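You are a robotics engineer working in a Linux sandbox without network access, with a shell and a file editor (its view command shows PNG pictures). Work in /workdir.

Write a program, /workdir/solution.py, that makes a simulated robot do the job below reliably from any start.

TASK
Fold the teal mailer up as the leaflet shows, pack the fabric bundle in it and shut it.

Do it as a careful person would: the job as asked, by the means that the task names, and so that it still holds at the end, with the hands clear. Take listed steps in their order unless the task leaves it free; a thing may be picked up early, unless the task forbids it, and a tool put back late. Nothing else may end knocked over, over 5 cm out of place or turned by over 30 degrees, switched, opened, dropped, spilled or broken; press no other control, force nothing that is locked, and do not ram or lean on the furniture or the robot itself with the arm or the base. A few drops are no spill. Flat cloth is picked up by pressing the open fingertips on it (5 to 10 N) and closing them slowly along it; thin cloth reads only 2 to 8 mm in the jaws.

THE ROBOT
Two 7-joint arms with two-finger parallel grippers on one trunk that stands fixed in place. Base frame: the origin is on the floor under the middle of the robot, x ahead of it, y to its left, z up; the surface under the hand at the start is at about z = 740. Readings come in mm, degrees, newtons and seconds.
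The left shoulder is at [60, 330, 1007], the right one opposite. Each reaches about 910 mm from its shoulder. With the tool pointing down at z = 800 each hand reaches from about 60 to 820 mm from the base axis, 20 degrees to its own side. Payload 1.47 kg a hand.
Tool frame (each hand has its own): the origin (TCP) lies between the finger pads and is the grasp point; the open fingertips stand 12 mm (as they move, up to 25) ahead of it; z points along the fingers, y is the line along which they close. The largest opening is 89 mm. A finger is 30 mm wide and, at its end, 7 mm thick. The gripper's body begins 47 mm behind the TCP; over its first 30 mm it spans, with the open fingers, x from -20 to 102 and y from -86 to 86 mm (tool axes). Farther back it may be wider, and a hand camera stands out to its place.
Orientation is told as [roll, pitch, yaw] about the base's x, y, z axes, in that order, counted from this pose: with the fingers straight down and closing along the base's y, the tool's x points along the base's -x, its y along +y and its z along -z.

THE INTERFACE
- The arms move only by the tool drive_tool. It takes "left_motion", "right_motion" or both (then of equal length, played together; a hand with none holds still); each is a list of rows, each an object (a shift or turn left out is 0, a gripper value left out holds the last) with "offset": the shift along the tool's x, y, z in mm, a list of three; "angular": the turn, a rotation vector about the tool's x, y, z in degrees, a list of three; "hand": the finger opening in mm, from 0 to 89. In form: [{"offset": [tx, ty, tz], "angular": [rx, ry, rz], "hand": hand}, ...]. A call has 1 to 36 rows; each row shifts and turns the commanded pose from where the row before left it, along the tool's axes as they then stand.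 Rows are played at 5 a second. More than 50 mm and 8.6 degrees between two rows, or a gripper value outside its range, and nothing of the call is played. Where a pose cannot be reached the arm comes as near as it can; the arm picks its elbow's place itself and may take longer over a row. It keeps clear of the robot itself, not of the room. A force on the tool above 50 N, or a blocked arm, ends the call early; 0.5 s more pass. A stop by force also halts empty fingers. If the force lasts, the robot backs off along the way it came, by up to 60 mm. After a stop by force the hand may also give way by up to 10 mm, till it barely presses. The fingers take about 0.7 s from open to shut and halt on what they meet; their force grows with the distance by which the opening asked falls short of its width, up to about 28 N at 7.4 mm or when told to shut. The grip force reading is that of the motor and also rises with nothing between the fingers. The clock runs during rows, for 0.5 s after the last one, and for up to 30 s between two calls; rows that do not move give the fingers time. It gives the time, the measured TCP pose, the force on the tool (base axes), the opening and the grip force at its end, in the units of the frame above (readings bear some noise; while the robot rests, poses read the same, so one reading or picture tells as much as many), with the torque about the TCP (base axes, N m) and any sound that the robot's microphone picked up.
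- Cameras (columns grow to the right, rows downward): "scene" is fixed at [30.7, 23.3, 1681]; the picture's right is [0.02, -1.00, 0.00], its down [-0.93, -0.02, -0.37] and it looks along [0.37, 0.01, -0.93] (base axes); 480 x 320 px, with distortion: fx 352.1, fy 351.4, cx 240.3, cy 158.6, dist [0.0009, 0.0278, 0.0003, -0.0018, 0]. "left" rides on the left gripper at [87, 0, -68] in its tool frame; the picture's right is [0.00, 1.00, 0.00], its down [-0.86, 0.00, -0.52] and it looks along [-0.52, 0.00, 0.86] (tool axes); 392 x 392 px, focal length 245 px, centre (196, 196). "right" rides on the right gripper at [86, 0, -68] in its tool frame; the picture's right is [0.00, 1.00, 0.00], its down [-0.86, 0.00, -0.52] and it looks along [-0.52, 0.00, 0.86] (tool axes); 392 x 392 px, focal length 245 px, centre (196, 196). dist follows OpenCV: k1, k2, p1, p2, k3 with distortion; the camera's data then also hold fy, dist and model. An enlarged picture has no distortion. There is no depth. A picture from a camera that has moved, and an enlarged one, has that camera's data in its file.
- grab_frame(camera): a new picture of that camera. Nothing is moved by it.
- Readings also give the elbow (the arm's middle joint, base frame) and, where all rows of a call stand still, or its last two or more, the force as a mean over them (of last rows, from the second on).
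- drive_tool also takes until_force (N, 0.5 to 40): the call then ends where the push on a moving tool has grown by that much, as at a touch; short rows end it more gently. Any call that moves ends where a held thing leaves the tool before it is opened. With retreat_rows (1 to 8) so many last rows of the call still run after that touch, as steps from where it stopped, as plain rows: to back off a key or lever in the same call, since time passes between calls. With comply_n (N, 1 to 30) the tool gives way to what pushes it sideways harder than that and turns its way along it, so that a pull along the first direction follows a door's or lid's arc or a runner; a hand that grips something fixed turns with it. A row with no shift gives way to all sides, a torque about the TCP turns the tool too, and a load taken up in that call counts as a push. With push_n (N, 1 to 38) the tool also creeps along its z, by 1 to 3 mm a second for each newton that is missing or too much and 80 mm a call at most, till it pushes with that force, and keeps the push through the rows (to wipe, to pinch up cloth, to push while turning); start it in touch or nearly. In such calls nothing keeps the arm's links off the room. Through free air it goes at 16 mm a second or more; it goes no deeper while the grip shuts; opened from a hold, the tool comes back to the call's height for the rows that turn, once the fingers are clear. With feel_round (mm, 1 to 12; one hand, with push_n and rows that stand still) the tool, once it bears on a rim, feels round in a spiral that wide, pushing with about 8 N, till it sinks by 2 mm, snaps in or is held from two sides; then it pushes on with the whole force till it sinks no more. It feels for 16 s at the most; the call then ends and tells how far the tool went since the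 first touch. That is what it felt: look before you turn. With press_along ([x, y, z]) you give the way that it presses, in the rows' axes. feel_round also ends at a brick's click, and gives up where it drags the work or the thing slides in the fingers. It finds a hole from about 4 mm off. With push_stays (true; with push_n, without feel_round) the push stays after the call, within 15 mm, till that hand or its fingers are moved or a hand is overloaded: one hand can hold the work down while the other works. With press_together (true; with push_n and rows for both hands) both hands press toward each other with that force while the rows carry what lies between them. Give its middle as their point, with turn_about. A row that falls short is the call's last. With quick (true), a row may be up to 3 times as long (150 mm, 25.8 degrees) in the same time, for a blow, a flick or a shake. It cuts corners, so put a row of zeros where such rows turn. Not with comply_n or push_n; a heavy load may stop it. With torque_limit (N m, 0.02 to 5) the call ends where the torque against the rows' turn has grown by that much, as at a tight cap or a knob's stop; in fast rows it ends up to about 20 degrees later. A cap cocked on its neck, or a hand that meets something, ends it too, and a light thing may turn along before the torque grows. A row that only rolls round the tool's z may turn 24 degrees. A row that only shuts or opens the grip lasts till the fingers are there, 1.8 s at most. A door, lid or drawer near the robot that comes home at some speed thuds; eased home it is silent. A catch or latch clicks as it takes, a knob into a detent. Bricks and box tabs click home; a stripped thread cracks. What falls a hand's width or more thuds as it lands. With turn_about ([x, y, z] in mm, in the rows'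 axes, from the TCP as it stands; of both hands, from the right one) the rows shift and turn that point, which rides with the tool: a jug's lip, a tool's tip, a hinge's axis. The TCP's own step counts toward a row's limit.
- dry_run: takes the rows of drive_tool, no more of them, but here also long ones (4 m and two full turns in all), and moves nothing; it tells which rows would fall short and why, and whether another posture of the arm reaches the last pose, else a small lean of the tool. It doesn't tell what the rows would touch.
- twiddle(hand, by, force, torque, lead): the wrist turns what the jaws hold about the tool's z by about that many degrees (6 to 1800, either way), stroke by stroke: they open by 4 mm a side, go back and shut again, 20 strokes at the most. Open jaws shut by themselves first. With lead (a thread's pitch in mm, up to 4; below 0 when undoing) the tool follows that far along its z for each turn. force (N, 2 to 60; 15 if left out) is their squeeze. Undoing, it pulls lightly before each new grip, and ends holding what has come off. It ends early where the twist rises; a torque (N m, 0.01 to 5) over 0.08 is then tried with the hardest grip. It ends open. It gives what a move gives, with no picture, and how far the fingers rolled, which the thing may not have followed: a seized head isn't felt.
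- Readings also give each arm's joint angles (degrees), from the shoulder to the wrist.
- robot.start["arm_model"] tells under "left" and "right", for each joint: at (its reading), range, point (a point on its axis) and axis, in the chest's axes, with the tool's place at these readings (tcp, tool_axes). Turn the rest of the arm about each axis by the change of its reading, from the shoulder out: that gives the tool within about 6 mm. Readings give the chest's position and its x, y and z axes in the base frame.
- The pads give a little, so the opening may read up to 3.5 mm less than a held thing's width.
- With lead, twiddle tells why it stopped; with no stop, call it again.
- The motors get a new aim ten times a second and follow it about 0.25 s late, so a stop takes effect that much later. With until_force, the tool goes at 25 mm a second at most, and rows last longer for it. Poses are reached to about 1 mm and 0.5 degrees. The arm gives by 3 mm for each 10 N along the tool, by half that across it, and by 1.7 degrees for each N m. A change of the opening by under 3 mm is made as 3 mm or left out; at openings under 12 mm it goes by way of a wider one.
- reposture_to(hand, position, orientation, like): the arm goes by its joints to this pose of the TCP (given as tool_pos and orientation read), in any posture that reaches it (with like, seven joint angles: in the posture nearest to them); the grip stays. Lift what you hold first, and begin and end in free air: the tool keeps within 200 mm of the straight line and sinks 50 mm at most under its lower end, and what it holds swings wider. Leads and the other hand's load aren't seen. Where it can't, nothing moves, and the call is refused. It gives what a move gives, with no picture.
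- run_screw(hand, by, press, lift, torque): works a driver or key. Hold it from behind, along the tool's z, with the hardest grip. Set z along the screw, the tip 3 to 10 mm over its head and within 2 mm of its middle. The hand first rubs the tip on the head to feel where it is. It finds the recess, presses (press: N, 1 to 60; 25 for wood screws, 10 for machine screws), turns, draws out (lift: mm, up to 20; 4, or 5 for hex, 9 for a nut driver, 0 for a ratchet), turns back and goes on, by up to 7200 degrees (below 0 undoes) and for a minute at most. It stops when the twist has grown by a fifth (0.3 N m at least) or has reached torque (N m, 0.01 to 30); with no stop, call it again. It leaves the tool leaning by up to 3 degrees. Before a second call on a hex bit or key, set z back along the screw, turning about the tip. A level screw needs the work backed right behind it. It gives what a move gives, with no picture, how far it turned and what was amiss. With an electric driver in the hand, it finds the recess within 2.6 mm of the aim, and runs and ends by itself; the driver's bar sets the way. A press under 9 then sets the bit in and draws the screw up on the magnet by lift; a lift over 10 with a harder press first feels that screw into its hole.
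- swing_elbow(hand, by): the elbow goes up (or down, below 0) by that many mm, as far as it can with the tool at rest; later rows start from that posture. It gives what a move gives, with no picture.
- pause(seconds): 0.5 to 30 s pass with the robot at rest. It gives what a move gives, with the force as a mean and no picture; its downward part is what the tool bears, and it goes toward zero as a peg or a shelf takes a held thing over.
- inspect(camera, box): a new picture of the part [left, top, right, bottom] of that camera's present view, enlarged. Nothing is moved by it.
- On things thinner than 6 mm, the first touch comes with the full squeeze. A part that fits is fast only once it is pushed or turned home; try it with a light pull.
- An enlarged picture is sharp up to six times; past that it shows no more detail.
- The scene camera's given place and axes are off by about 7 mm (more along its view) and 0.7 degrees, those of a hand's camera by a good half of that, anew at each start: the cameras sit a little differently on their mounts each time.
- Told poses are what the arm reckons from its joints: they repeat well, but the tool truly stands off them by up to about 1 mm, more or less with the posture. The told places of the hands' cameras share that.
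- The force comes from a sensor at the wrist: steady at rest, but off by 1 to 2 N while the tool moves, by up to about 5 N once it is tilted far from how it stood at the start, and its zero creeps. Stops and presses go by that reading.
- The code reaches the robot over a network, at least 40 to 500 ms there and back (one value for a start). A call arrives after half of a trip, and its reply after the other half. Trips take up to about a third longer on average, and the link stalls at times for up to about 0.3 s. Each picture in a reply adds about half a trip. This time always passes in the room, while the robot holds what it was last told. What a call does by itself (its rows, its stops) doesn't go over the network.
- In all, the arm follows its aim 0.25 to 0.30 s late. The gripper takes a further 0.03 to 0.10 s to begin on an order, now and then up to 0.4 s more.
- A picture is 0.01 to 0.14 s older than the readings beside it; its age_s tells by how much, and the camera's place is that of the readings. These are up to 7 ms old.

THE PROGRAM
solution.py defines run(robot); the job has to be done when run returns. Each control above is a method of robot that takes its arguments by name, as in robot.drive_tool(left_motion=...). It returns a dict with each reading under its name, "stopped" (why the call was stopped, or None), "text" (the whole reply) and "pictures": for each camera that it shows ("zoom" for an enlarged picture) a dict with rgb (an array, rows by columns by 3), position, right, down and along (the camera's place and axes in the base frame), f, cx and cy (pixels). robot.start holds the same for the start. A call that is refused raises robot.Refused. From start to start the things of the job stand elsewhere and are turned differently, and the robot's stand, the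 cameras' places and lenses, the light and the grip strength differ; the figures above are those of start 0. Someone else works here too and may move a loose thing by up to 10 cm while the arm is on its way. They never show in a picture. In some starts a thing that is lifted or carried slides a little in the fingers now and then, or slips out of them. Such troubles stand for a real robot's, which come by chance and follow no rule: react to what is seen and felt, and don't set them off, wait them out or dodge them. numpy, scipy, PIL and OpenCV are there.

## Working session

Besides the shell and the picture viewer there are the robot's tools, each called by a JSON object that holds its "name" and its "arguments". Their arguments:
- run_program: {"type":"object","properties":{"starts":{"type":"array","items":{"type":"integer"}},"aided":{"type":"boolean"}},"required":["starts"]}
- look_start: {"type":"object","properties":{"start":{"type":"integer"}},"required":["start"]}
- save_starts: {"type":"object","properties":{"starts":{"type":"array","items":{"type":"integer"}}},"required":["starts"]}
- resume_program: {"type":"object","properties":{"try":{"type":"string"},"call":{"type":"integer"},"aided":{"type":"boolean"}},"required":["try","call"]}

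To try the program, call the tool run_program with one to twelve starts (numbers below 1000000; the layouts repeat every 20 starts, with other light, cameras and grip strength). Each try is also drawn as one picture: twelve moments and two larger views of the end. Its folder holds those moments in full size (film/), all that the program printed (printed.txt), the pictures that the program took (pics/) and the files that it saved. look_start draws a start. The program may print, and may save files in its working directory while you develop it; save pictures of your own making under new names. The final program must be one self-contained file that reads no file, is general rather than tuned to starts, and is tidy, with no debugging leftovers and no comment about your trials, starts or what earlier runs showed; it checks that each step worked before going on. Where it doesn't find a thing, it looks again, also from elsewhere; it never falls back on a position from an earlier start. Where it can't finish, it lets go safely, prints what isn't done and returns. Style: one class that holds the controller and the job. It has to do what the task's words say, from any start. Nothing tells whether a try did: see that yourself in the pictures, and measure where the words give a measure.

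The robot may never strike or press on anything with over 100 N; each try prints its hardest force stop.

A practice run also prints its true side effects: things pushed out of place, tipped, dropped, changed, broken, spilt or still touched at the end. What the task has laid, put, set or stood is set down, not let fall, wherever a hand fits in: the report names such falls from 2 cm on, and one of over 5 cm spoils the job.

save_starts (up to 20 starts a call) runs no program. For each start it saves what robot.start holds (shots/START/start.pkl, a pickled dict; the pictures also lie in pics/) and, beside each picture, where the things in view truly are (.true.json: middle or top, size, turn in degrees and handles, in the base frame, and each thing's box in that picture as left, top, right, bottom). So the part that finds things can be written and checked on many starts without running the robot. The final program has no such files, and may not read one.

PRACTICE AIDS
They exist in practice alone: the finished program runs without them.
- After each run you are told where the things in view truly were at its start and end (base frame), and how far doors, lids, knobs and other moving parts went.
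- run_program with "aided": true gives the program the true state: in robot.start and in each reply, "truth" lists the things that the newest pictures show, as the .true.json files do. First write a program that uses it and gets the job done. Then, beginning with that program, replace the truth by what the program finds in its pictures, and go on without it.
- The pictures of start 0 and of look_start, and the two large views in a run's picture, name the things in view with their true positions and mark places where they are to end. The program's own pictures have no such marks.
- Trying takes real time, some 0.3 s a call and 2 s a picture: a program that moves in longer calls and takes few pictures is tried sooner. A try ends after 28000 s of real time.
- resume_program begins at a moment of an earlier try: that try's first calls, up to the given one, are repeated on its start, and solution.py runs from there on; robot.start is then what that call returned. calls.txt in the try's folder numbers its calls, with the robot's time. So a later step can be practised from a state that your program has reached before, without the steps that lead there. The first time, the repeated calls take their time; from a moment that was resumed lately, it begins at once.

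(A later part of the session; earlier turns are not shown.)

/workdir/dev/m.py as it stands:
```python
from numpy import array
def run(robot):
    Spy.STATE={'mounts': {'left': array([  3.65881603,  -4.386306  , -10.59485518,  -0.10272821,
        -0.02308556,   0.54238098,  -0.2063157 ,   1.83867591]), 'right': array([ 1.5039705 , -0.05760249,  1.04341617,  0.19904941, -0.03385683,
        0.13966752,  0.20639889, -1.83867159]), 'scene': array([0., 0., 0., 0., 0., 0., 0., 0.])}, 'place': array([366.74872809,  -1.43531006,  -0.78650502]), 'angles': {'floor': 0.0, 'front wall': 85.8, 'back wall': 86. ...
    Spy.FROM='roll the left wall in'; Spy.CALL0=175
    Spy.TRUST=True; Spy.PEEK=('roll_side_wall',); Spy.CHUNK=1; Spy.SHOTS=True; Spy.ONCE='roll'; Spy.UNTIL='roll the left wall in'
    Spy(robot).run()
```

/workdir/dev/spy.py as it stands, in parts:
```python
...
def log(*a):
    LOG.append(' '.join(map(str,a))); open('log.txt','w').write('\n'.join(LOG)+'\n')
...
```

{"name": "resume_program", "arguments": {"try": "057_start2", "call": 175, "aided": true}}

```text
start 2: the program ran to its end; ended at 527 s after 210 calls; force stops 0; side effects: none; picture: runs/059_start2/film.png
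truly, at the start (base frame, mm): teal mailer middle [419.0, 33.0, 741.0], turned 11.0 degrees; fabric bundle middle [565.0, -135.0, 755.0], turned -44.0 degrees; teal mailer inside top [418.0, 37.0, 743.0], turned 11.0 degrees; teal mailer back wall middle [404.0, 109.0, 741.0], turned to -0.0 degrees (shut 90.0, open 0.0); teal mailer lid middle [389.0, 184.0, 741.0], turned to -0.0 degrees (shut 90.0, open 0.0); teal mailer right back ear middle [525.0, 132.0, 741.0], turned to 0.0 degrees (shut 90.0, open 0.0); teal mailer right lid wing middle [495.0, 207.0, 741.0], turned to 0.0 degrees (shut 90.0, open 0.0); teal mailer right outer wall middle [543.0, 58.0, 741.0], turned to 0.0 degrees (shut 90.0, open 0.0); teal mailer right wall top middle [570.0, 64.0, 741.0], turned to 0.0 degrees (shut 90.0, open 0.0); teal mailer tuck flap middle [375.0, 255.0, 741.0], turned to -0.0 degrees (shut 90.0, open 0.0); teal mailer right inner wall middle [596.0, 69.0, 741.0], turned to 0.0 degrees (shut 90.0, open 0.0); teal mailer left lid wing middle [282.0, 164.0, 741.0], turned to 0.0 degrees (shut 90.0, open 0.0); teal mailer left back ear middle [283.0, 84.0, 741.0], turned to 0.0 degrees (shut 90.0, open 0.0); teal mailer front wall middle [434.0, -42.0, 741.0], turned to 0.0 degrees (shut 90.0, open 0.0); teal mailer right front ear middle [555.0, -17.0, 741.0], turned to -0.0 degrees (shut 90.0, open 0.0); teal mailer left outer wall middle [294.0, 8.0, 741.0], turned to -0.0 degrees (shut 90.0, open 0.0)
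truly, at the end (base frame, mm): teal mailer middle [366.0, 1.0, 741.0], turned -90.0 degrees; fabric bundle middle [520.0, -255.0, 755.0], turned -44.0 degrees; teal mailer inside top [370.0, 1.0, 743.0], turned -90.0 degrees; teal mailer tuck flap middle [424.0, 1.0, 913.0], turned to 0.9 degrees (shut 90.0, open 0.0); teal mailer right lid wing middle [422.0, -108.0, 842.0], turned to 0.1 degrees (shut 90.0, open 0.0); teal mailer left lid wing middle [423.0, 110.0, 842.0], turned to 0.1 degrees (shut 90.0, open 0.0); teal mailer left wall top middle [366.0, 101.0, 789.0], turned to 89.0 degrees (shut 90.0, open 0.0); teal mailer lid middle [423.0, 1.0, 841.0], turned to 0.6 degrees (shut 90.0, open 0.0); teal mailer right front ear middle [334.0, -102.0, 765.0], turned to 80.9 degrees (shut 90.0, open 0.0); teal mailer left outer wall middle [366.0, 105.0, 765.0], turned to 89.4 degrees (shut 90.0, open 0.0); teal mailer left inner wall middle [366.0, 97.0, 766.0], turned to 90.1 degrees (shut 90.0, open 0.0); teal mailer right back ear middle [397.0, -103.0, 764.0], turned to 80.5 degrees (shut 90.0, open 0.0); teal mailer right outer wall middle [365.0, -126.0, 742.0], turned to 0.4 degrees (shut 90.0, open 0.0); teal mailer right wall top middle [365.0, -153.0, 742.0], turned to 0.0 degrees (shut 90.0, open 0.0); teal mailer front wall middle [311.0, 1.0, 765.0], turned to 88.0 degrees (shut 90.0, open 0.0); teal mailer right inner wall middle [365.0, -179.0, 742.0], turned to 0.4 degrees (shut 90.0, open 0.0)
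truly, parts that move: teal mailer back wall turns from 90 (shut) to 0 (open) degrees: -0 at the start, -0 to 88.1 on the way, 88.1 at the end; teal mailer lid turns from 90 (shut) to 0 (open) degrees: -0 at the start, -0 to 0.8 on the way, 0.6 at the end; teal mailer right back ear turns from 90 (shut) to 0 (open) degrees: 0 at the start, 0 to 80.6 on the way, 80.5 at the end; teal mailer right lid wing turns from 90 (shut) to 0 (open) degrees: 0 at the start, 0 to 0.1 on the way, 0.1 at the end; teal mailer right outer wall turns from 90 (shut) to 0 (open) degrees: 0 at the start, 0 to 0.4 on the way, 0.4 at the end; teal mailer right wall top turns from 90 (shut) to 0 (open) degrees: 0 at the start, 0 to 0.1 on the way, 0 at the end; teal mailer tuck flap turns from 90 (shut) to 0 (open) degrees: -0 at the start, -0 to 1 on the way, 0.9 at the end; teal mailer right inner wall turns from 90 (shut) to 0 (open) degrees: 0 at the start, 0 to 0.5 on the way, 0.4 at the end
The mailer is folded, packed and shut.
```

```bash
cd /workdir; cat > lg.sh <<'E'
#!/bin/bash
# compact log: lg.sh run [from-pattern]
sed -n "/${2:-.}/,\$p" /workdir/runs/$1/log.txt | grep -v -E ' (fly|look_roun|let_go) ' | sed -E 's/ +/ /g; s/\[ /[/g; s/R(F|B)E=[0-9]+ //g; s/stopped in //; s/ tilt 0//; s/ O\[[^]]*\]/ O/' | sed -z 's/\n peek//g' | cut -c1-${W:-170}
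E
./lg.sh 059_start2 | sed -n '9,60p'
```

```text
 204 roll_side H[-20. 131.4 74. ]F[0.9 0.4 0.7]g54 OF[0.2 -1.2 16.2]g0 FW=86 BW=85 LFE=89 LOW=85 LWT=18 LIW=8 [-0.7 3.4 0.8]
 208 roll_side H[-18.6 118.7 72.9]F[1. 0.7 0.3]g54 OF[0.4 -1.3 16. ]g0 FW=86 BW=85 LFE=90 LOW=90 LWT=22 LIW=10 [-0.7 3.4 0.8]
 212 roll_side H[-18.9 105.7 70. ]F[-0.2 0.8 1.5]g54 OF[0.6 -0.9 15.8]g0 FW=86 BW=85 LFE=90 LOW=90 LWT=32 LIW=16 [-0.7 3.4 0.8]
 216 roll_side H[-16.7 89.3 65.6]F[0.3 1.1 1.5]g44 OF[0.7 -0.9 15.9]g0 FW=86 BW=85 LFE=90 LOW=90 LWT=44 LIW=17 [-0.7 3.4 0.8]
 220 roll_side H[-17.1 86.3 58. ]F[0. -0.9 2.9]g51 OF[0.7 -0.9 15.9]g0 FW=86 BW=85 LFE=90 LOW=90 LWT=54 LIW=17 [-0.7 3.4 0.8]
 224 roll_side H[-17.1 86.8 57.8]F[0.4 -0.8 2.5]g51 OF[0.6 -1.2 16.4]g0 FW=86 BW=85 LFE=90 LOW=90 LWT=54 LIW=17 [-0.7 3.4 0.8]
 228 roll_side H[-17.3 85.5 51.2]F[1.6 1.9 3.5]g55 OF[0.4 -1.3 16.3]g0 FW=86 BW=85 LFE=90 LOW=90 LWT=62 LIW=17 [-0.7 3.4 0.8]
 232 roll_side H[-17.7 84.8 43.7]F[1.3 6.3 6.3]g56 OF[0.4 -1.5 16.6]g0 FW=86 BW=85 LFE=94 LOW=91 LWT=72 LIW=17 [-0.7 3.4 0.8]
 236 roll_side H[-16.8 83.7 37.1]F[0.1 4.7 4.7]g55 OF[0.4 -1.6 16.7]g0 FW=86 BW=85 LFE=94 LOW=91 LWT=83 LIW=16 [-0.7 3.2 0.8]
 STOP row 1 (left hand): the held thing left the tool; the commanded pose is now the measured one
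 241 roll_side H[-15.2 83.6 30.7]F[-1.9 3.2 2.1]g53 OF[-2.8 -2.7 18.4]g0 FW=86 BW=85 LFE=90 LOW=90 LWT=93 LIW=16 [-0.9 3.2 1. ]
 245 roll_side H[-12.7 84.6 26.2]F[-1.8 2. 2.6]g48 OF[-1.2 -2.6 18.4]g0 FW=86 BW=86 LFE=91 LOW=90 LWT=96 LIW=20 [-0.7 3.2 0.8]
 STOP row 1 (left hand): the held thing left the tool; the commanded pose is now the measured one
 250 roll_side H[-10.9 86.1 22.3]F[-0.5 2.5 3.5]g44 OF[-1.4 -2.8 18.6]g0 FW=86 BW=86 LFE=90 LOW=90 LWT=98 LIW=27 [-0.7 2.8 0.9]
 254 roll_side H[-10.9 86.1 22.3]F[-0.3 2.5 3.5]g44 OF[-1. -2.7 18.1]g0 FW=86 BW=86 LFE=90 LOW=90 LWT=98 LIW=27 [-0.7 2.6 0.8]
 258 roll_side H[-9.7 88.9 17.5]F[-2. 4.6 5.5]g37 OF[-0.6 -3. 17.1]g0 FW=86 BW=86 LFE=90 LOW=90 LWT=98 LIW=38 [-0.7 2.6 0.8]
 262 roll_side H[-9.4 91. 14.3]F[0.7 4.7 6.7]g32 OF[-1.1 -2.8 18.2]g0 FW=86 BW=86 LFE=90 LOW=90 LWT=98 LIW=46 [-0.7 2.6 0.8]
 266 roll_side H[-9.4 93.5 12.6]F[1.1 1.8 4.2]g28 OF[-1.1 -2.8 18.1]g0 FW=86 BW=86 LFE=90 LOW=90 LWT=98 LIW=53 [-0.7 2.6 0.8]
 270 roll_side H[-9.2 95.3 12.5]F[1.8 1.6 1.2]g24 OF[-1.2 -2.8 18.2]g0 FW=86 BW=86 LFE=90 LOW=90 LWT=98 LIW=58 [-0.7 2.6 0.8]
 274 roll_side H[-9.9 96.5 13.6]F[1.9 -0.5 -3.8]g23 OF[-1.6 -3. 18.8]g0 FW=86 BW=86 LFE=89 LOW=89 LWT=96 LIW=63 [-0.7 3. 0.9]
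 278 roll_side H[-9.7 99.1 15.8]F[2.1 0.3 -4.4]g18 OF[-1.5 -3.1 19.2]g0 FW=86 BW=86 LFE=89 LOW=89 LWT=81 LIW=85 [-0.7 3. 0.9]
 282 roll_side H[-10.1 101.2 16.8]F[2.3 1.4 -4.7]g13 OF[-1.9 -2.8 19.1]g0 FW=86 BW=86 LFE=89 LOW=89 LWT=71 LIW=102 [-0.9 3. 1.1]
 286 roll_side H[-10.2 102.9 17.5]F[2.2 3. -4.8]g10 OF[-1.6 -2.9 18.9]g0 FW=86 BW=86 LFE=90 LOW=90 LWT=71 LIW=109 [-0.9 3. 1.1]
 290 roll_side H[-10.2 102.9 17.4]F[2.1 3.1 -4.7]g10 OF[-1.6 -2.9 19. ]g0 FW=86 BW=86 LFE=90 LOW=90 LWT=71 LIW=109 [-0.9 3. 1.1]
 294 roll_side H[-9.9 102.7 16.7]F[0. 4.6 0.7]g10 OF[-1.4 -2.9 18.2]g0 FW=86 BW=86 LFE=90 LOW=90 LWT=71 LIW=109 [-0.7 3. 0.9]
 298 roll_side H[-9.9 102.6 16.7]F[0.2 4.8 0.9]g10 OF[-1.5 -2.8 18.4]g0 FW=86 BW=86 LFE=90 LOW=90 LWT=71 LIW=109 [-0.7 2.8 0.9]
 302 roll_side H[-9.8 102.5 16.7]F[-2.9 7.2 8.9]g10 OF[-1.2 -2.9 18.2]g0 FW=86 BW=86 LFE=90 LOW=90 LWT=72 LIW=108 [-0.7 2.8 0.9]
 306 roll_side H[-9.7 102.4 16.7]F[-2.3 6.9 8.4]g10 OF[-1.3 -3. 18.3]g0 FW=86 BW=86 LFE=90 LOW=90 LWT=72 LIW=108 [-0.7 2.6 0.8]
 !! heard: click, click
 310 roll_side H[-9.5 102.5 15.6]F[-2.2 8.5 12.4]g10 OF[-1.3 -3.1 18.5]g0 FW=86 BW=86 LFE=90 LOW=90 LWT=80 LIW=101 [-0.7 2.6 0.8]
 314 roll_side H[-9.3 102.4 15.6]F[-2.2 8.4 12.4]g10 OF[-1.3 -3.1 18.5]g0 FW=87 BW=87 LFE=90 LOW=90 LWT=80 LIW=101 [-0.7 2.6 0.8]
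 318 roll_side H[-8.9 102.3 13.4]F[-2.4 8. 13.8]g9 OF[-1.2 -3.2 18.3]g0 FW=88 BW=88 LFE=90 LOW=90 LWT=80 LIW=101 [-0.7 2.4 0.8]
 322 roll_side H[-8.8 102.3 13.1]F[-1.7 7.7 13.3]g10 OF[-1.1 -3.2 18.4]g0 FW=88 BW=88 LFE=90 LOW=90 LWT=80 LIW=101 [-0.7 2.4 0.8]
 326 roll_side H[-8.2 102.2 10.8]F[-1.2 8.3 13.9]g9 OF[-1.3 -3.3 18.6]g0 FW=88 BW=88 LFE=90 LOW=90 LWT=80 LIW=101 [-0.7 2.4 0.8]
 330 roll_side H[-8.1 102.1 10.3]F[-0.8 8. 13.5]g10 OF[-1.3 -3.4 18.5]g0 FW=88 BW=88 LFE=90 LOW=90 LWT=80 LIW=101 [-0.7 2.4 0.8]
 334 roll_side H[-8. 102.1 7.9]F[-0.8 8.2 14.1]g9 OF[-1.1 -3.4 18.5]g0 FW=88 BW=88 LFE=90 LOW=90 LWT=80 LIW=101 [-0.7 2.4 0.8]
 338 roll_side H[-8. 102.1 7.4]F[-0.4 8.3 13.4]g10 OF[-1.3 -3.6 18.5]g0 FW=88 BW=88 LFE=90 LOW=90 LWT=80 LIW=101 [-0.7 2.4 0.8]
 342 roll_side H[-7.2 102. 4.3]F[-0.6 8.6 13.8]g9 OF[-1. -3.9 18.7]g0 FW=88 BW=88 LFE=90 LOW=90 LWT=80 LIW=101 [-0.7 2.4 0.8]
 346 roll_side H[-7.2 102. 3.9]F[-0.3 8.4 13.1]g9 OF[-1.1 -3.7 18.7]g0 FW=88 BW=88 LFE=90 LOW=90 LWT=80 LIW=101 [-0.7 2.4 0.8]
 350 roll_side H[-7.4 102. 4. ]F[0.6 -0.6 0.5]g30 OF[-1.4 -3.7 18.8]g0 FW=88 BW=88 LFE=89 LOW=90 LWT=80 LIW=99 [-0.7 2.4 0.8]
 354 roll_side H[-10.1 101.2 69.9]F[0.7 -0.4 0.3]g30 OF[-1.1 -3.7 19. ]g0 FW=88 BW=88 LFE=89 LOW=90 LWT=80 LIW=99 [-0.7 2.4 0.8]
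 358 roll_side H[-11.4 98.4 60.1]F[0.4 -0.5 0.5]g0 OF[-1.4 -3.3 18.8]g0 FW=88 BW=88 LFE=89 LOW=90 LWT=80 LIW=99 [-0.7 2.4 0.8]
 362 roll_side H[-11.8 97.8 49. ]F[-4.6 2.6 17.6]g0 OF[-0.8 -3.4 18.1]g0 FW=88 BW=88 LFE=90 LOW=91 LWT=90 LIW=90 [-0.7 2.4 0.8]
 366 roll_side H[-11.7 97.7 48.9]F[-4.6 2.7 17.5]g0 OF[-0.8 -3.4 18.4]g0 FW=88 BW=88 LFE=90 LOW=91 LWT=90 LIW=90 [-0.5 2.4 0.6]
 370 roll_side H[-11.9 98.9 54.9]F[0.7 -0.3 0.4]g0 OF[-1.2 -3.6 18.6]g0 FW=88 BW=88 LFE=89 LOW=89 LWT=89 LIW=90 [-0.5 2.4 0.6]
 374 roll_side H[-11.7 98.7 89.9]F[0.4 -0.5 0.5]g0 OF[-1.1 -3.3 18.7]g0 FW=88 BW=88 LFE=89 LOW=89 LWT=89 LIW=90 [-0.5 2.4 0.6]
 378 roll_side H[-11.8 98.6 89.6]F[0.5 -0.7 0.6]g0 OF[0. -0.7 0.1]g8 FW=88 BW=88 LFE=89 LOW=89 LWT=89 LIW=90 [-0.7 2.4 0.8]
#1 call 385 t527 roll the left wall in: place [366.3 -0. -0.1] err [0.3 -1. -0.1] match 0.90 FW=88 BW=88 LOW=89 LWT=89 LIW=90 RFE=81(-3) ROW=0(-3) RIW=0(+3)
```

```bash
cd /workdir && ls && wc -l job/*.py dev/*.py && cat mk.sh && cat job/a_shapes.py
```

```text
__pycache__
a.png
all.png
b.png
dev
job
lg.sh
mk.sh
pics
runs
shots
show.sh
solution.py
start0
   248 job/a_shapes.py
   209 job/b_motion.py
    98 job/c_eyes.py
   103 job/d_survey.py
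   501 job/e_steps.py
    56 job/f_job.py
     2 job/z_run.py
     4 dev/c1.py
     9 dev/c2.py
    11 dev/c3.py
    16 dev/c4.py
    11 dev/c5.py
    13 dev/c6.py
    12 dev/c7.py
    29 dev/e1.py
    28 dev/e10.py
    33 dev/e11.py
    21 dev/e12.py
    40 dev/e13.py
    30 dev/e2.py
    27 dev/e3.py
    26 dev/e4.py
    27 dev/e5.py
    24 dev/e6.py
    29 dev/e7.py
    29 dev/e8.py
    42 dev/e9.py
    94 dev/geo.py
    30 dev/kin.py
   322 dev/lib.py
     8 dev/m.py
    38 dev/off.py
    42 dev/rect.py
     8 dev/res.py
    44 dev/s1.py
    21 dev/s2.py
    48 dev/s3.py
    40 dev/s4.py
    51 dev/s5.py
    85 dev/spy.py
    12 dev/v1.py
     9 dev/v2.py
    17 dev/v3.py
    13 dev/v4.py
    18 dev/v5.py
    20 dev/vt.py
  2598 total
#!/bin/bash
# mk.sh dev -> development build; mk.sh -> final build
cd /workdir
if [ "$1" = dev ]; then cat job/[a-y]_*.py dev/spy.py dev/m.py > solution.py; else cat job/[a-z]_*.py > solution.py; fi
python3 -m py_compile solution.py
"""Folds the teal mailer up, packs the fabric bundle in it and shuts it.

Lengths are in mm, angles in degrees, forces in N; poses are 4 x 4 matrices. The mailer's frame has its origin on
the table under the middle of the floor panel, with u toward the lid, v to the left and z up. Every fold is written
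for a working left hand and a helping right hand; the other side of the mailer uses the mirror image.
"""
import re
from collections import namedtuple

import cv2
import numpy as np
from scipy.optimize import least_squares
from scipy.spatial.transform import Rotation

TABLE = 740.0
HALF_CARD = 1.5
WIDE = 89
BUNDLE_LENGTH, BUNDLE_WIDTH, BUNDLE_HEIGHT = 104, 52, 29
MOUNT_SPREAD = [1.5, 1.5, 4, 0.15, 0.15, 0.15, 0.5, 0.5]
SIGN = {'left': 1, 'right': -1}
SHOULDER = np.array([60, 330, 1007])
U, V, Z = np.eye(3)
MIRROR = np.diag([1.0, -1.0, 1.0, 1.0])
POINTING_DOWN = np.diag([-1.0, 1.0, -1.0, 1.0])

Step = namedtuple('Step', 'pose grip rows', defaults=(None, None, 1))
Flap = namedtuple('Flap', 'hinge out inward length')
Panel = namedtuple('Panel', 'parent hinge out outline')
Edges = namedtuple('Edges', 'panel point along out cut')
View = namedtuple('View', 'camera eye focal centre rgb')
REST = Step()


def cos(degrees):
    return np.cos(np.radians(degrees))


def sin(degrees):
    return np.sin(np.radians(degrees))


def wrapped(degrees, least=-180):
    return (degrees - least) % 360 + least


def unit(vectors):
    return vectors / np.linalg.norm(vectors, axis=-1, keepdims=True)


def dot(a, b):
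    return (a * b).sum(-1)


def shift(u=0.0, v=0.0, z=0.0):
    pose = np.eye(4)
    pose[:3, 3] = u, v, z
    return pose


def turn(axis, degrees, about=(0, 0, 0)):
    pose = np.eye(4)
    pose[:3, :3] = cv2.Rodrigues(np.radians(degrees) * np.asarray(axis, float))[0]
    pose[:3, 3] = about - pose[:3, :3] @ about
    return pose


def carried(pose, points):
    return np.asarray(points, float) @ pose[:3, :3].T + pose[:3, 3]


def frame_at(x, y, yaw=0.0):
    return shift(x, y, TABLE) @ turn(Z, yaw)


def tool(yaw, lean=0.0, toward=0.0):
    """The tool pointing down, turned by yaw, its top leaning toward a compass direction of the frame."""
    return turn((-sin(toward), cos(toward), 0), lean) @ turn(Z, yaw) @ POINTING_DOWN


def tip_reach(grip):
    """How far the fingertips stand ahead of the TCP; the fingers swing on parallel links."""
    return np.sqrt(55.0 ** 2 - (grip / 2 - 9) ** 2) - 29.9


def tip_at(point, attitude, grip, x=0.0, y=0.0, rows=1):
    """The step that brings the place (x, y) of the fingertips' plane to a point."""
    return Step(shift(*point) @ attitude @ shift(-x, -y, -tip_reach(grip)), grip, rows)


def moved(step, u=0.0, v=0.0, z=0.0, rows=1):
    return Step(shift(u, v, z) @ step.pose, step.grip, rows)


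def mirrored(step):
    return step._replace(pose=MIRROR @ step.pose @ MIRROR)


def finger_points(grip, fingers=(-1, 1), height=45):
    """Points on the pads and the slanted backs of the fingers, in the tool's frame."""
    x, side, back, up = np.meshgrid((-15, -7, 0, 7, 15), fingers, (0, 1), np.arange(0, height, 1.5))
    return np.stack([x, side * (grip / 2 + back * (6 + 0.42 * up)), tip_reach(grip) - up], -1).reshape(-1, 3)


def flap_axes(flap, angle):
    """The way along a flap that is folded by angle, and the normal of its outer face."""
    return cos(angle) * flap.out + sin(angle) * flap.inward, sin(angle) * flap.out - cos(angle) * flap.inward


def flap_point(flap, angle, radius, off=HALF_CARD):
    along, outer = flap_axes(flap, angle)
    return flap.hinge + radius * along + off * outer


def laid_on(flap, angle, radius, attitude, grip, x=0.0, y=0.0, fingers=(-1, 1), height=45):
    """The step that lays the fingers against a flap's outer face, with the tips at radius from its hinge."""
    along, outer = flap_axes(flap, angle)
    points = carried(attitude, finger_points(grip, fingers, height) - (x, y, tip_reach(grip)))
    deepest = (points[points @ along + radius <= flap.length] @ outer).min()
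    return tip_at(flap_point(flap, angle, radius, HALF_CARD - deepest), attitude, grip, x, y)


def blank_panels():
    """The mailer's panels as they lie flat, parents before their children."""
    def across(half):
        return half + [(u, -v) for u, v in reversed(half)]

    def along(half):
        return half + [(-u, v) for u, v in reversed(half)]

    notch = [(-101 + 11 * cos(a), 11 * sin(a)) for a in (15, 50, 90)]
    panels = {
        'floor': Panel(None, (54, 0), -U, across([(-54, 103.2), (54, 103.2)])),
        'front wall': Panel('floor', (-54, 0), -U, across(notch + [(-101, 99.8), (-54, 99.8)])),
        'back wall': Panel('floor', (54, 0), U, across([(54, 99.8), (101, 99.8)])),
        'lid': Panel('back wall', (101, 0), U, across([(101, 92), (205.7, 92)])),
        'tuck': Panel('lid', (205.7, 0), U, across([(205.7, 87.6), (229, 87.6), (242, 82.5), (247.5, 69)])),
    }
    ear = [(58, 99.8), (100, 99.8), (98.3, 124.5), (82.7, 151), (60.5, 151)]
    wing = [(105.5, 92), (115, 108), (129, 119.5), (150, 130.3), (187.3, 130.3), (201, 92)]
    inner_wall = along([(51, 157), (48.7, 203.5)])
    for side, sign in SIGN.items():
        for name, parent, hinge, outline in (
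                ('front ear', 'front wall', 99.8, [(-u, v) for u, v in ear]),
                ('back ear', 'back wall', 99.8, ear),
                ('wing', 'lid', 92, wing),
                ('outer wall', 'floor', 103.2, along([(54.5, 103.2), (54.5, 150.2)])),
                ('wall top', f'{side} outer wall', 150.2, along([(51.3, 150.2), (51.3, 157)])),
                ('inner wall', f'{side} wall top', 157, inner_wall)):
            panels[f'{side} {name}'] = Panel(parent, (0, sign * hinge), sign * V, [(u, sign * v) for u, v in outline])
    return panels


PANELS = blank_panels()
MAP_SIZE = 520


def panel_map():
    """Which panel lies at each square millimetre of the flat blank; -1 stands for none."""
    labels = np.full((MAP_SIZE, MAP_SIZE), -1, np.int32)
    for index, panel in enumerate(PANELS.values()):
        cv2.fillPoly(labels, [np.round(np.array(panel.outline) + MAP_SIZE // 2).astype(np.int32)], index)
    return labels


PANEL_MAP = panel_map()


def panel_at(points):
    cells = np.clip(np.round(points[..., :2]) + MAP_SIZE // 2, 0, MAP_SIZE - 1).astype(int)
    return PANEL_MAP[cells[..., 1], cells[..., 0]]


def blank_edges(spacing=4.0):
    """Points along the cut edges and the creases of all panels."""
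    rows = []
    for index, panel in enumerate(PANELS.values()):
        corners = np.array([(u, v, HALF_CARD) for u, v in panel.outline])
        sense = np.sign(cv2.contourArea(corners[:, :2].astype(np.float32), oriented=True))
        for start, end in zip(corners, np.roll(corners, -1, 0)):
            count = int(np.linalg.norm(end - start) / spacing)
            along = unit(end - start)
            out = sense * np.cross(along, Z)
            for point in np.linspace(start, end, 2 * count + 1)[1::2]:
                rows.append((index, point, along, out, panel_at(point + 1.2 * out) < 0))
    return Edges(*map(np.array, zip(*rows)))


EDGES = blank_edges()


def panel_poses(frame, angles):
    """Where each panel of the flat blank goes when the creases are folded by these angles."""
    poses = {}
    for name, panel in PANELS.items():
        axis = (panel.out[1], -panel.out[0], 0)
        poses[name] = poses.get(panel.parent, frame) @ turn(axis, angles[name], (*panel.hinge, HALF_CARD))
    return np.array(list(poses.values()))


def first_hit(poses, eye, points):
    """How far toward each point, as a share of the way, the ray from the eye first meets a panel."""
    nearest = np.full(len(points), np.inf)
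    for index, back in enumerate(np.linalg.inv(poses)):
        start = carried(back, eye)
        rays = carried(back, points) - start
        share = (HALF_CARD - start[2]) / (rays[:, 2] + 1e-9)
        meets = (share > 0) & (panel_at(start + share[:, None] * rays) == index)
        nearest[meets] = np.minimum(nearest, share)[meets]
    return nearest


def visible_edges(poses, eye):
    """The edges at which the teal face ends as seen from the eye: panel, point on the blank, way along, way out."""
    turns, places = poses[EDGES.panel, :3, :3], poses[EDGES.panel, :3, 3]
    point, along, out = (np.einsum('nij,nj->ni', turns, part) for part in (EDGES.point, EDGES.along, EDGES.out))
    point, normal = point + places, turns[:, :, 2]
    distance = np.linalg.norm(eye - point, axis=1)
    to_eye = unit(eye - point)
    aside = unit(np.cross(along, to_eye))
    aside *= np.where(dot(aside, out) < 0, -1, 1)[:, None]
    near_face = normal * np.sign(dot(normal, to_eye))[:, None]
    point += HALF_CARD * np.where(EDGES.cut[:, None], near_face, aside)
    hidden = np.minimum(first_hit(poses, eye, point), first_hit(poses, eye, point - 3 * aside)) < 1 - 9 / distance
    outline = np.isinf(first_hit(poses, eye, point + 3 * aside)) & np.isinf(first_hit(poses, eye, point + 6 * aside))
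    shows_flutes = EDGES.cut & (dot(out, to_eye) > 0.5)
    broad = (np.abs(dot(normal, to_eye)) > 0.12) | ~EDGES.cut
    keep = ~hidden & broad & (outline | shows_flutes)
    flat = np.einsum('nji,nj->ni', turns, point - places)
    return EDGES.panel[keep], flat[keep], point[keep], along[keep], aside[keep]


def colours_at(view, eye, points):
    """The colours that a picture shows at these points; NaN outside it."""
    seen = carried(np.linalg.inv(eye), points)
    pixels = (seen[..., :2] / np.maximum(seen[..., 2:], 1.0) * view.focal + view.centre - 0.5).astype(np.float32)
    grid = pixels.reshape(-1, pixels.shape[-2], 2)
    colours = cv2.remap(view.rgb, grid, None, cv2.INTER_LINEAR, borderValue=(np.nan,) * 3)
    return colours.reshape(*points.shape)


def tealness(rgb):
    return (rgb[..., 1] - rgb[..., 0]) / (rgb[..., 1] + rgb[..., 0] + 12)


def pinkness(rgb):
    return (rgb[..., 0] + rgb[..., 2] - 2 * rgb[..., 1]) / (rgb[..., 0] + rgb[..., 2] + 2 * rgb[..., 1] + 24)
```

```bash
cd /workdir && cat job/b_motion.py && cat job/f_job.py job/z_run.py
```

```text
class MailerJob:
    """The two-arm controller, its eyes and the steps of the job. A step that goes wrong raises RuntimeError."""

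    def __init__(self, robot):
        self.robot = robot
        self.reading = dict(robot.start)
        self.aim = {hand: self.measured(hand) for hand in SIGN}
        self.mounts = {camera: np.zeros(len(MOUNT_SPREAD)) for camera in ('left', 'right', 'scene')}
        self.place = None
        self.angles = dict.fromkeys(PANELS, 0.0)
        self.views = []
        self.table_edge = None
        self.clicks = 0
        self.holder = None
        self.hand, self.helper, self.flip, self.frame = 'left', 'right', np.eye(4), frame_at(0, 0)

    # Moving the hands

    def work_with(self, hand, frame=None):
        """Chooses the working hand and the frame, by default the mailer's, that the next steps are given in."""
        self.hand, self.helper = hand, 'right' if hand == 'left' else 'left'
        self.flip = np.eye(4) if hand == 'left' else MIRROR
        self.frame = (frame_at(*self.place) if frame is None else frame) @ self.flip

    def measured(self, hand):
        pose = shift(*self.reading[f'{hand}_tool_pos'])
        pose[:3, :3] = Rotation.from_euler('xyz', self.reading[f'{hand}_orientation'], degrees=True).as_matrix()
        return pose @ POINTING_DOWN

    def in_base(self, pose):
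        return self.frame @ pose @ self.flip

    def in_frame(self, pose):
        return np.linalg.inv(self.frame) @ pose @ self.flip

    def aimed(self, hand):
        return Step(self.in_frame(self.aim[hand]))

    def opening(self, hand):
        return self.reading[f'{hand}_opening']

    def force(self, hand):
        return np.array(self.reading[f'{hand}_force']) @ self.frame[:3, :3]

    def fingertip(self, hand, x=0.0, y=0.0):
        return carried(self.in_frame(self.measured(hand)), (x, y, tip_reach(self.opening(hand))))

    def note(self, reply):
        self.reading.update(reply)
        self.clicks += sum(line.count('click') for line in reply['text'].splitlines() if line.startswith('heard'))
        return reply

    def settle(self):
        """Takes the poses that the hands have as the commanded ones."""
        self.aim = {hand: self.measured(hand) for hand in SIGN}

    @staticmethod
    def between(start, goal, rows):
        """The poses, one for each row, that lead from start to goal."""
        way = goal[:3, 3] - start[:3, 3]
        spin = Rotation.from_matrix(start[:3, :3].T @ goal[:3, :3]).as_rotvec(degrees=True)
        rows = max(rows, int(np.ceil(max(np.linalg.norm(way) / 45, np.linalg.norm(spin) / 8.3))))
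        return [shift(*way * row / rows) @ start @ turn(spin, row / rows) for row in range(1, rows + 1)]

    def plan(self, hand, way):
        rows = [(self.aim[hand], None)]
        for step in way:
            goal = rows[-1][0] if step.pose is None else self.in_base(step.pose)
            rows += [(pose, step.grip) for pose in self.between(rows[-1][0], goal, step.rows)]
        return rows[1:]

    def motion(self, hand, plan):
        rows = []
        for pose, grip in plan:
            change = np.linalg.inv(self.aim[hand]) @ pose
            self.aim[hand] = pose
            rows.append({'offset': change[:3, 3].tolist(),
                         'angular': Rotation.from_matrix(change[:3, :3]).as_rotvec(degrees=True).tolist()})
            if grip is not None:
                rows[-1]['hand'] = float(grip)
        return rows

    def move(self, way=(), other=(), until_force=None, carrying=False):
        """Plays the working hand's way and the helper's together; tells whether until_force ended it."""
        plans = {hand: self.plan(hand, steps) for hand, steps in ((self.hand, way), (self.helper, other)) if steps}
        options = {'until_force': until_force} if until_force else {}
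        resumed = 0
        while plans and all(plans.values()):
            length = max(map(len, plans.values()))
            plans = {hand: plan + plan[-1:] * (length - len(plan)) for hand, plan in plans.items()}
            motions = {f'{hand}_motion': self.motion(hand, plan[:36]) for hand, plan in plans.items()}
            reply = self.note(self.robot.drive_tool(**motions, **options))
            if 'out of reach' in reply['text']:
                self.settle()
                raise RuntimeError('a pose is out of reach')
            if not reply['stopped']:
                plans = {hand: plan[36:] for hand, plan in plans.items()}
                continue
            wanted = {hand: plans.get(hand, [(self.aim[hand], None)] * length) for hand in SIGN}
            self.settle()
            if 'held thing' in reply['stopped'] and not carrying and resumed < 4:
                # Card that slides out from between the fingers is part of folding, so both hands carry on.
                resumed += 1
                found = re.search(r'row (\d+)', reply['stopped'])
                row = min(int(found.group(1)) - 1, length - 1) if found else 0
                plans = {hand: [(pose, plan[row][1]) for pose in self.between(self.aim[hand], plan[row][0], 3)]
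                         + plan[row + 1:] for hand, plan in wanted.items()}
            elif until_force and 'held thing' not in reply['stopped']:
                return True
            else:
                raise RuntimeError(reply['stopped'])
        return False

    def nudge(self, hand, by):
        steps = [moved(self.aimed(hand), *by, rows=2), REST]
        self.move(*((steps, ()) if hand == self.hand else ((), steps)))

    def push(self, hand, way, force, stiffness):
        """Steps along way until the hand pushes with that force."""
        for _ in range(6):
            missing = force + self.force(hand) @ way
            if abs(missing) < max(1.0, 0.15 * force):
                return
            self.nudge(hand, way * np.clip(missing / stiffness, -4, 4))
        if -self.force(hand) @ way < force / 2:
            raise RuntimeError('the fingers meet nothing to push on')

    def deeper(self, force):
        """The shift that adds this much to the helper's press; the arm gives way forward as well as up."""
        inward = unit((SHOULDER * (1, SIGN[self.helper], 1) - self.aim[self.helper][:3, 3]) * (1, 1, 0))
        return (0.45 * inward @ self.frame[:3, :3] - Z) * force / 2.5

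    def hold_down(self, holder, force):
        """The helper pins the mailer to the table; holder is its step with the fingertips at the table's height."""
        self.holder = holder
        self.move(other=[moved(holder, z=5, rows=4), moved(holder, *(3 * Z + self.deeper(0.8 * force)), rows=4), REST])
        self.even_out(force)

    def even_out(self, force):
        """Makes the helper press straight down, so that the mailer has no pull to the side."""
        for _ in range(4):
            felt = self.force(self.helper)
            sideways = felt * (1, 1, 0)
            if abs(felt[2] - force) < 0.12 * force and np.linalg.norm(sideways) < 0.15 * force:
                return
            self.nudge(self.helper, self.deeper(np.clip(force - felt[2], -10, 10)) + sideways / 3)
        if self.force(self.helper)[2] < force / 2:
            raise RuntimeError('the mailer is not held down')

    def holder_off(self, u=0, z=25):
        grip = min(WIDE, self.holder.grip + 8)
        return [moved(self.holder, z=3, rows=3)._replace(grip=grip), Step(moved(self.holder, u, 0, z).pose, None, 2)]

    def helper_aside(self):
        self.move(other=[moved(self.aimed(self.helper), v=-280 - self.aimed(self.helper).pose[1, 3])])

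    def own_yaw(self, hand, pose):
        """A hand's yaw counted as for the left hand; at 325 the wrist meets its stop."""
        return wrapped(SIGN[hand] * np.degrees(np.arctan2(-pose[0, 1], pose[1, 1])), -35)

    def reposture(self, hand, position, own_yaw):
        """Turns a hand by the arm's joints, which also brings the elbow back to its usual place."""
        for further in (0, 20, 40, 60, 80):
            try:
                self.note(self.robot.reposture_to(
                    hand=hand, position=(position + further * np.array([1, SIGN[hand] / 2, 0])).tolist(),
                    orientation=[0, 0, float(wrapped(SIGN[hand] * own_yaw))],
                    like=[18, -10, 0, 130, 0, 60, float(own_yaw) - 162]))
            except self.robot.Refused:
                continue
            self.settle()
            return
        raise RuntimeError(f'the {hand} hand finds no way to turn')

    def fly(self, step=None, other=None, height=250):
        """Takes free hands over everything on the table and down to these steps."""
        goals = {hand: goal for hand, goal in ((self.hand, step), (self.helper, other)) if goal}
        yaws = {hand: self.own_yaw(hand, self.in_base(goal.pose)) for hand, goal in goals.items()}
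        turning = {hand: shift(330, SIGN[hand] * 210, TABLE + 290) for hand in goals
                   if abs(yaws[hand] - self.own_yaw(hand, self.aim[hand])) > 100}
        ways = {hand: [self.lifted(self.aimed(hand), height)] for hand in goals}
        if turning:
            for hand, spot in turning.items():
                ways[hand].append(Step(self.in_frame(spot @ tool(SIGN[hand] * self.own_yaw(hand, self.aim[hand])))))
            self.move(ways.get(self.hand, ()), ways.get(self.helper, ()))
            for hand, spot in turning.items():
                self.reposture(hand, spot[:3, 3], yaws[hand])
            ways = {hand: [] for hand in goals}
        for hand, goal in goals.items():
            ways[hand] += [self.lifted(goal, height), goal]
        self.move(ways.get(self.hand, ()), ways.get(self.helper, ()))
        self.settle()

    @staticmethod
    def lifted(step, height):
        return moved(step, z=max(0.0, height - step.pose[2, 3]))

    def let_go(self):
        """Opens the jaws a little and draws both hands back along their fingers, the working hand first."""
        self.settle()
        for hand in (self.hand, self.helper):
            pose = self.aimed(hand).pose
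            steps = [Step(None, min(WIDE, self.opening(hand) + 14), 2), Step(pose @ shift(z=-80), None, 6)]
            try:
                if pose[2, 3] < 230:
                    self.move(*((steps, ()) if hand == self.hand else ((), steps)))
            except RuntimeError as trouble:
                print(f'The {hand} hand did not come free: {trouble}')

    # The job

    def steps(self):
        """The job in the leaflet's order: what is to be done, how, the creases it moves, and the test of it."""
        def angle(name):
            return self.angles[name]

        yield 'clear the bundle out of the way', self.park_bundle, (), self.bundle_out_of_the_way
        yield 'lay the blank in front of the robot', self.place_blank, (), self.blank_in_place
        yield 'raise the front wall', self.raise_front_wall, ('back wall', 'front wall'), lambda: angle('front wall') > 30
        yield 'crease the front wall', self.crease_front_wall, ('front wall',), lambda: angle('front wall') > 83
        yield 'draw the mailer near', self.draw_near, (), lambda: self.place[0] < self.near_place() + 8
        yield 'fold the back wall', self.fold_back_wall, ('back wall',), lambda: angle('back wall') > 83
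        yield 'carry the mailer out', self.square_walls, (), self.walls_square
        for side in ('right', 'left'):
            ears = f'{side} back ear', f'{side} front ear'
            yield (f'fold the {side} ears', lambda: self.fold_ears(side), ears, lambda: min(map(angle, ears)) > 70)
        yield 'square the walls', self.square_walls, (), self.walls_square
        for side in ('left', 'right'):
            yield (f'raise the {side} wall', lambda: self.raise_side_wall(side), (f'{side} outer wall',),
                   lambda: angle(f'{side} outer wall') > 30)
            yield (f'roll the {side} wall in', lambda: self.roll_side_wall(side), (f'{side} outer wall',),
                   lambda: sum(self.side_angles(side)) > 255)
        yield 'fold the tuck', self.fold_tuck, ('tuck',), lambda: angle('tuck') > 38
        for side in ('right', 'left'):
            yield f'fold the {side} wing', lambda: self.fold_wing(side), (f'{side} wing',), lambda: angle(f'{side} wing') > 84
        yield 'lean the lid back', self.lean_lid_back, ('lid', 'tuck'), lambda: self.lid_slope() > 103
        yield 'pack the bundle', self.pack_bundle, (), self.bundle_packed
        yield 'shut the lid', self.shut_lid, ('lid', 'tuck'), lambda: self.lid_slope() < 6

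    def carry_out(self, name, action, creases, done):
        """Does a step until a fresh look shows that it worked."""
        for _ in range(3):
            if done():
                return
            try:
                action()
            except (RuntimeError, self.robot.Refused) as trouble:
                print(f'Trouble while trying to {name}: {trouble}')
                self.let_go()
            self.survey(creases)
        if not done():
            raise RuntimeError('three tries did not do it')

    def run(self):
        name = 'find the mailer'
        try:
            self.find_blank()
            for name, *step in self.steps():
                self.carry_out(name, *step)
            print('The mailer is folded, packed and shut.')
        except (RuntimeError, self.robot.Refused) as trouble:
            self.let_go()
            print(f'Not done: {name}, and all that follows it ({trouble}).')


def run(robot):
    MailerJob(robot).run()
```

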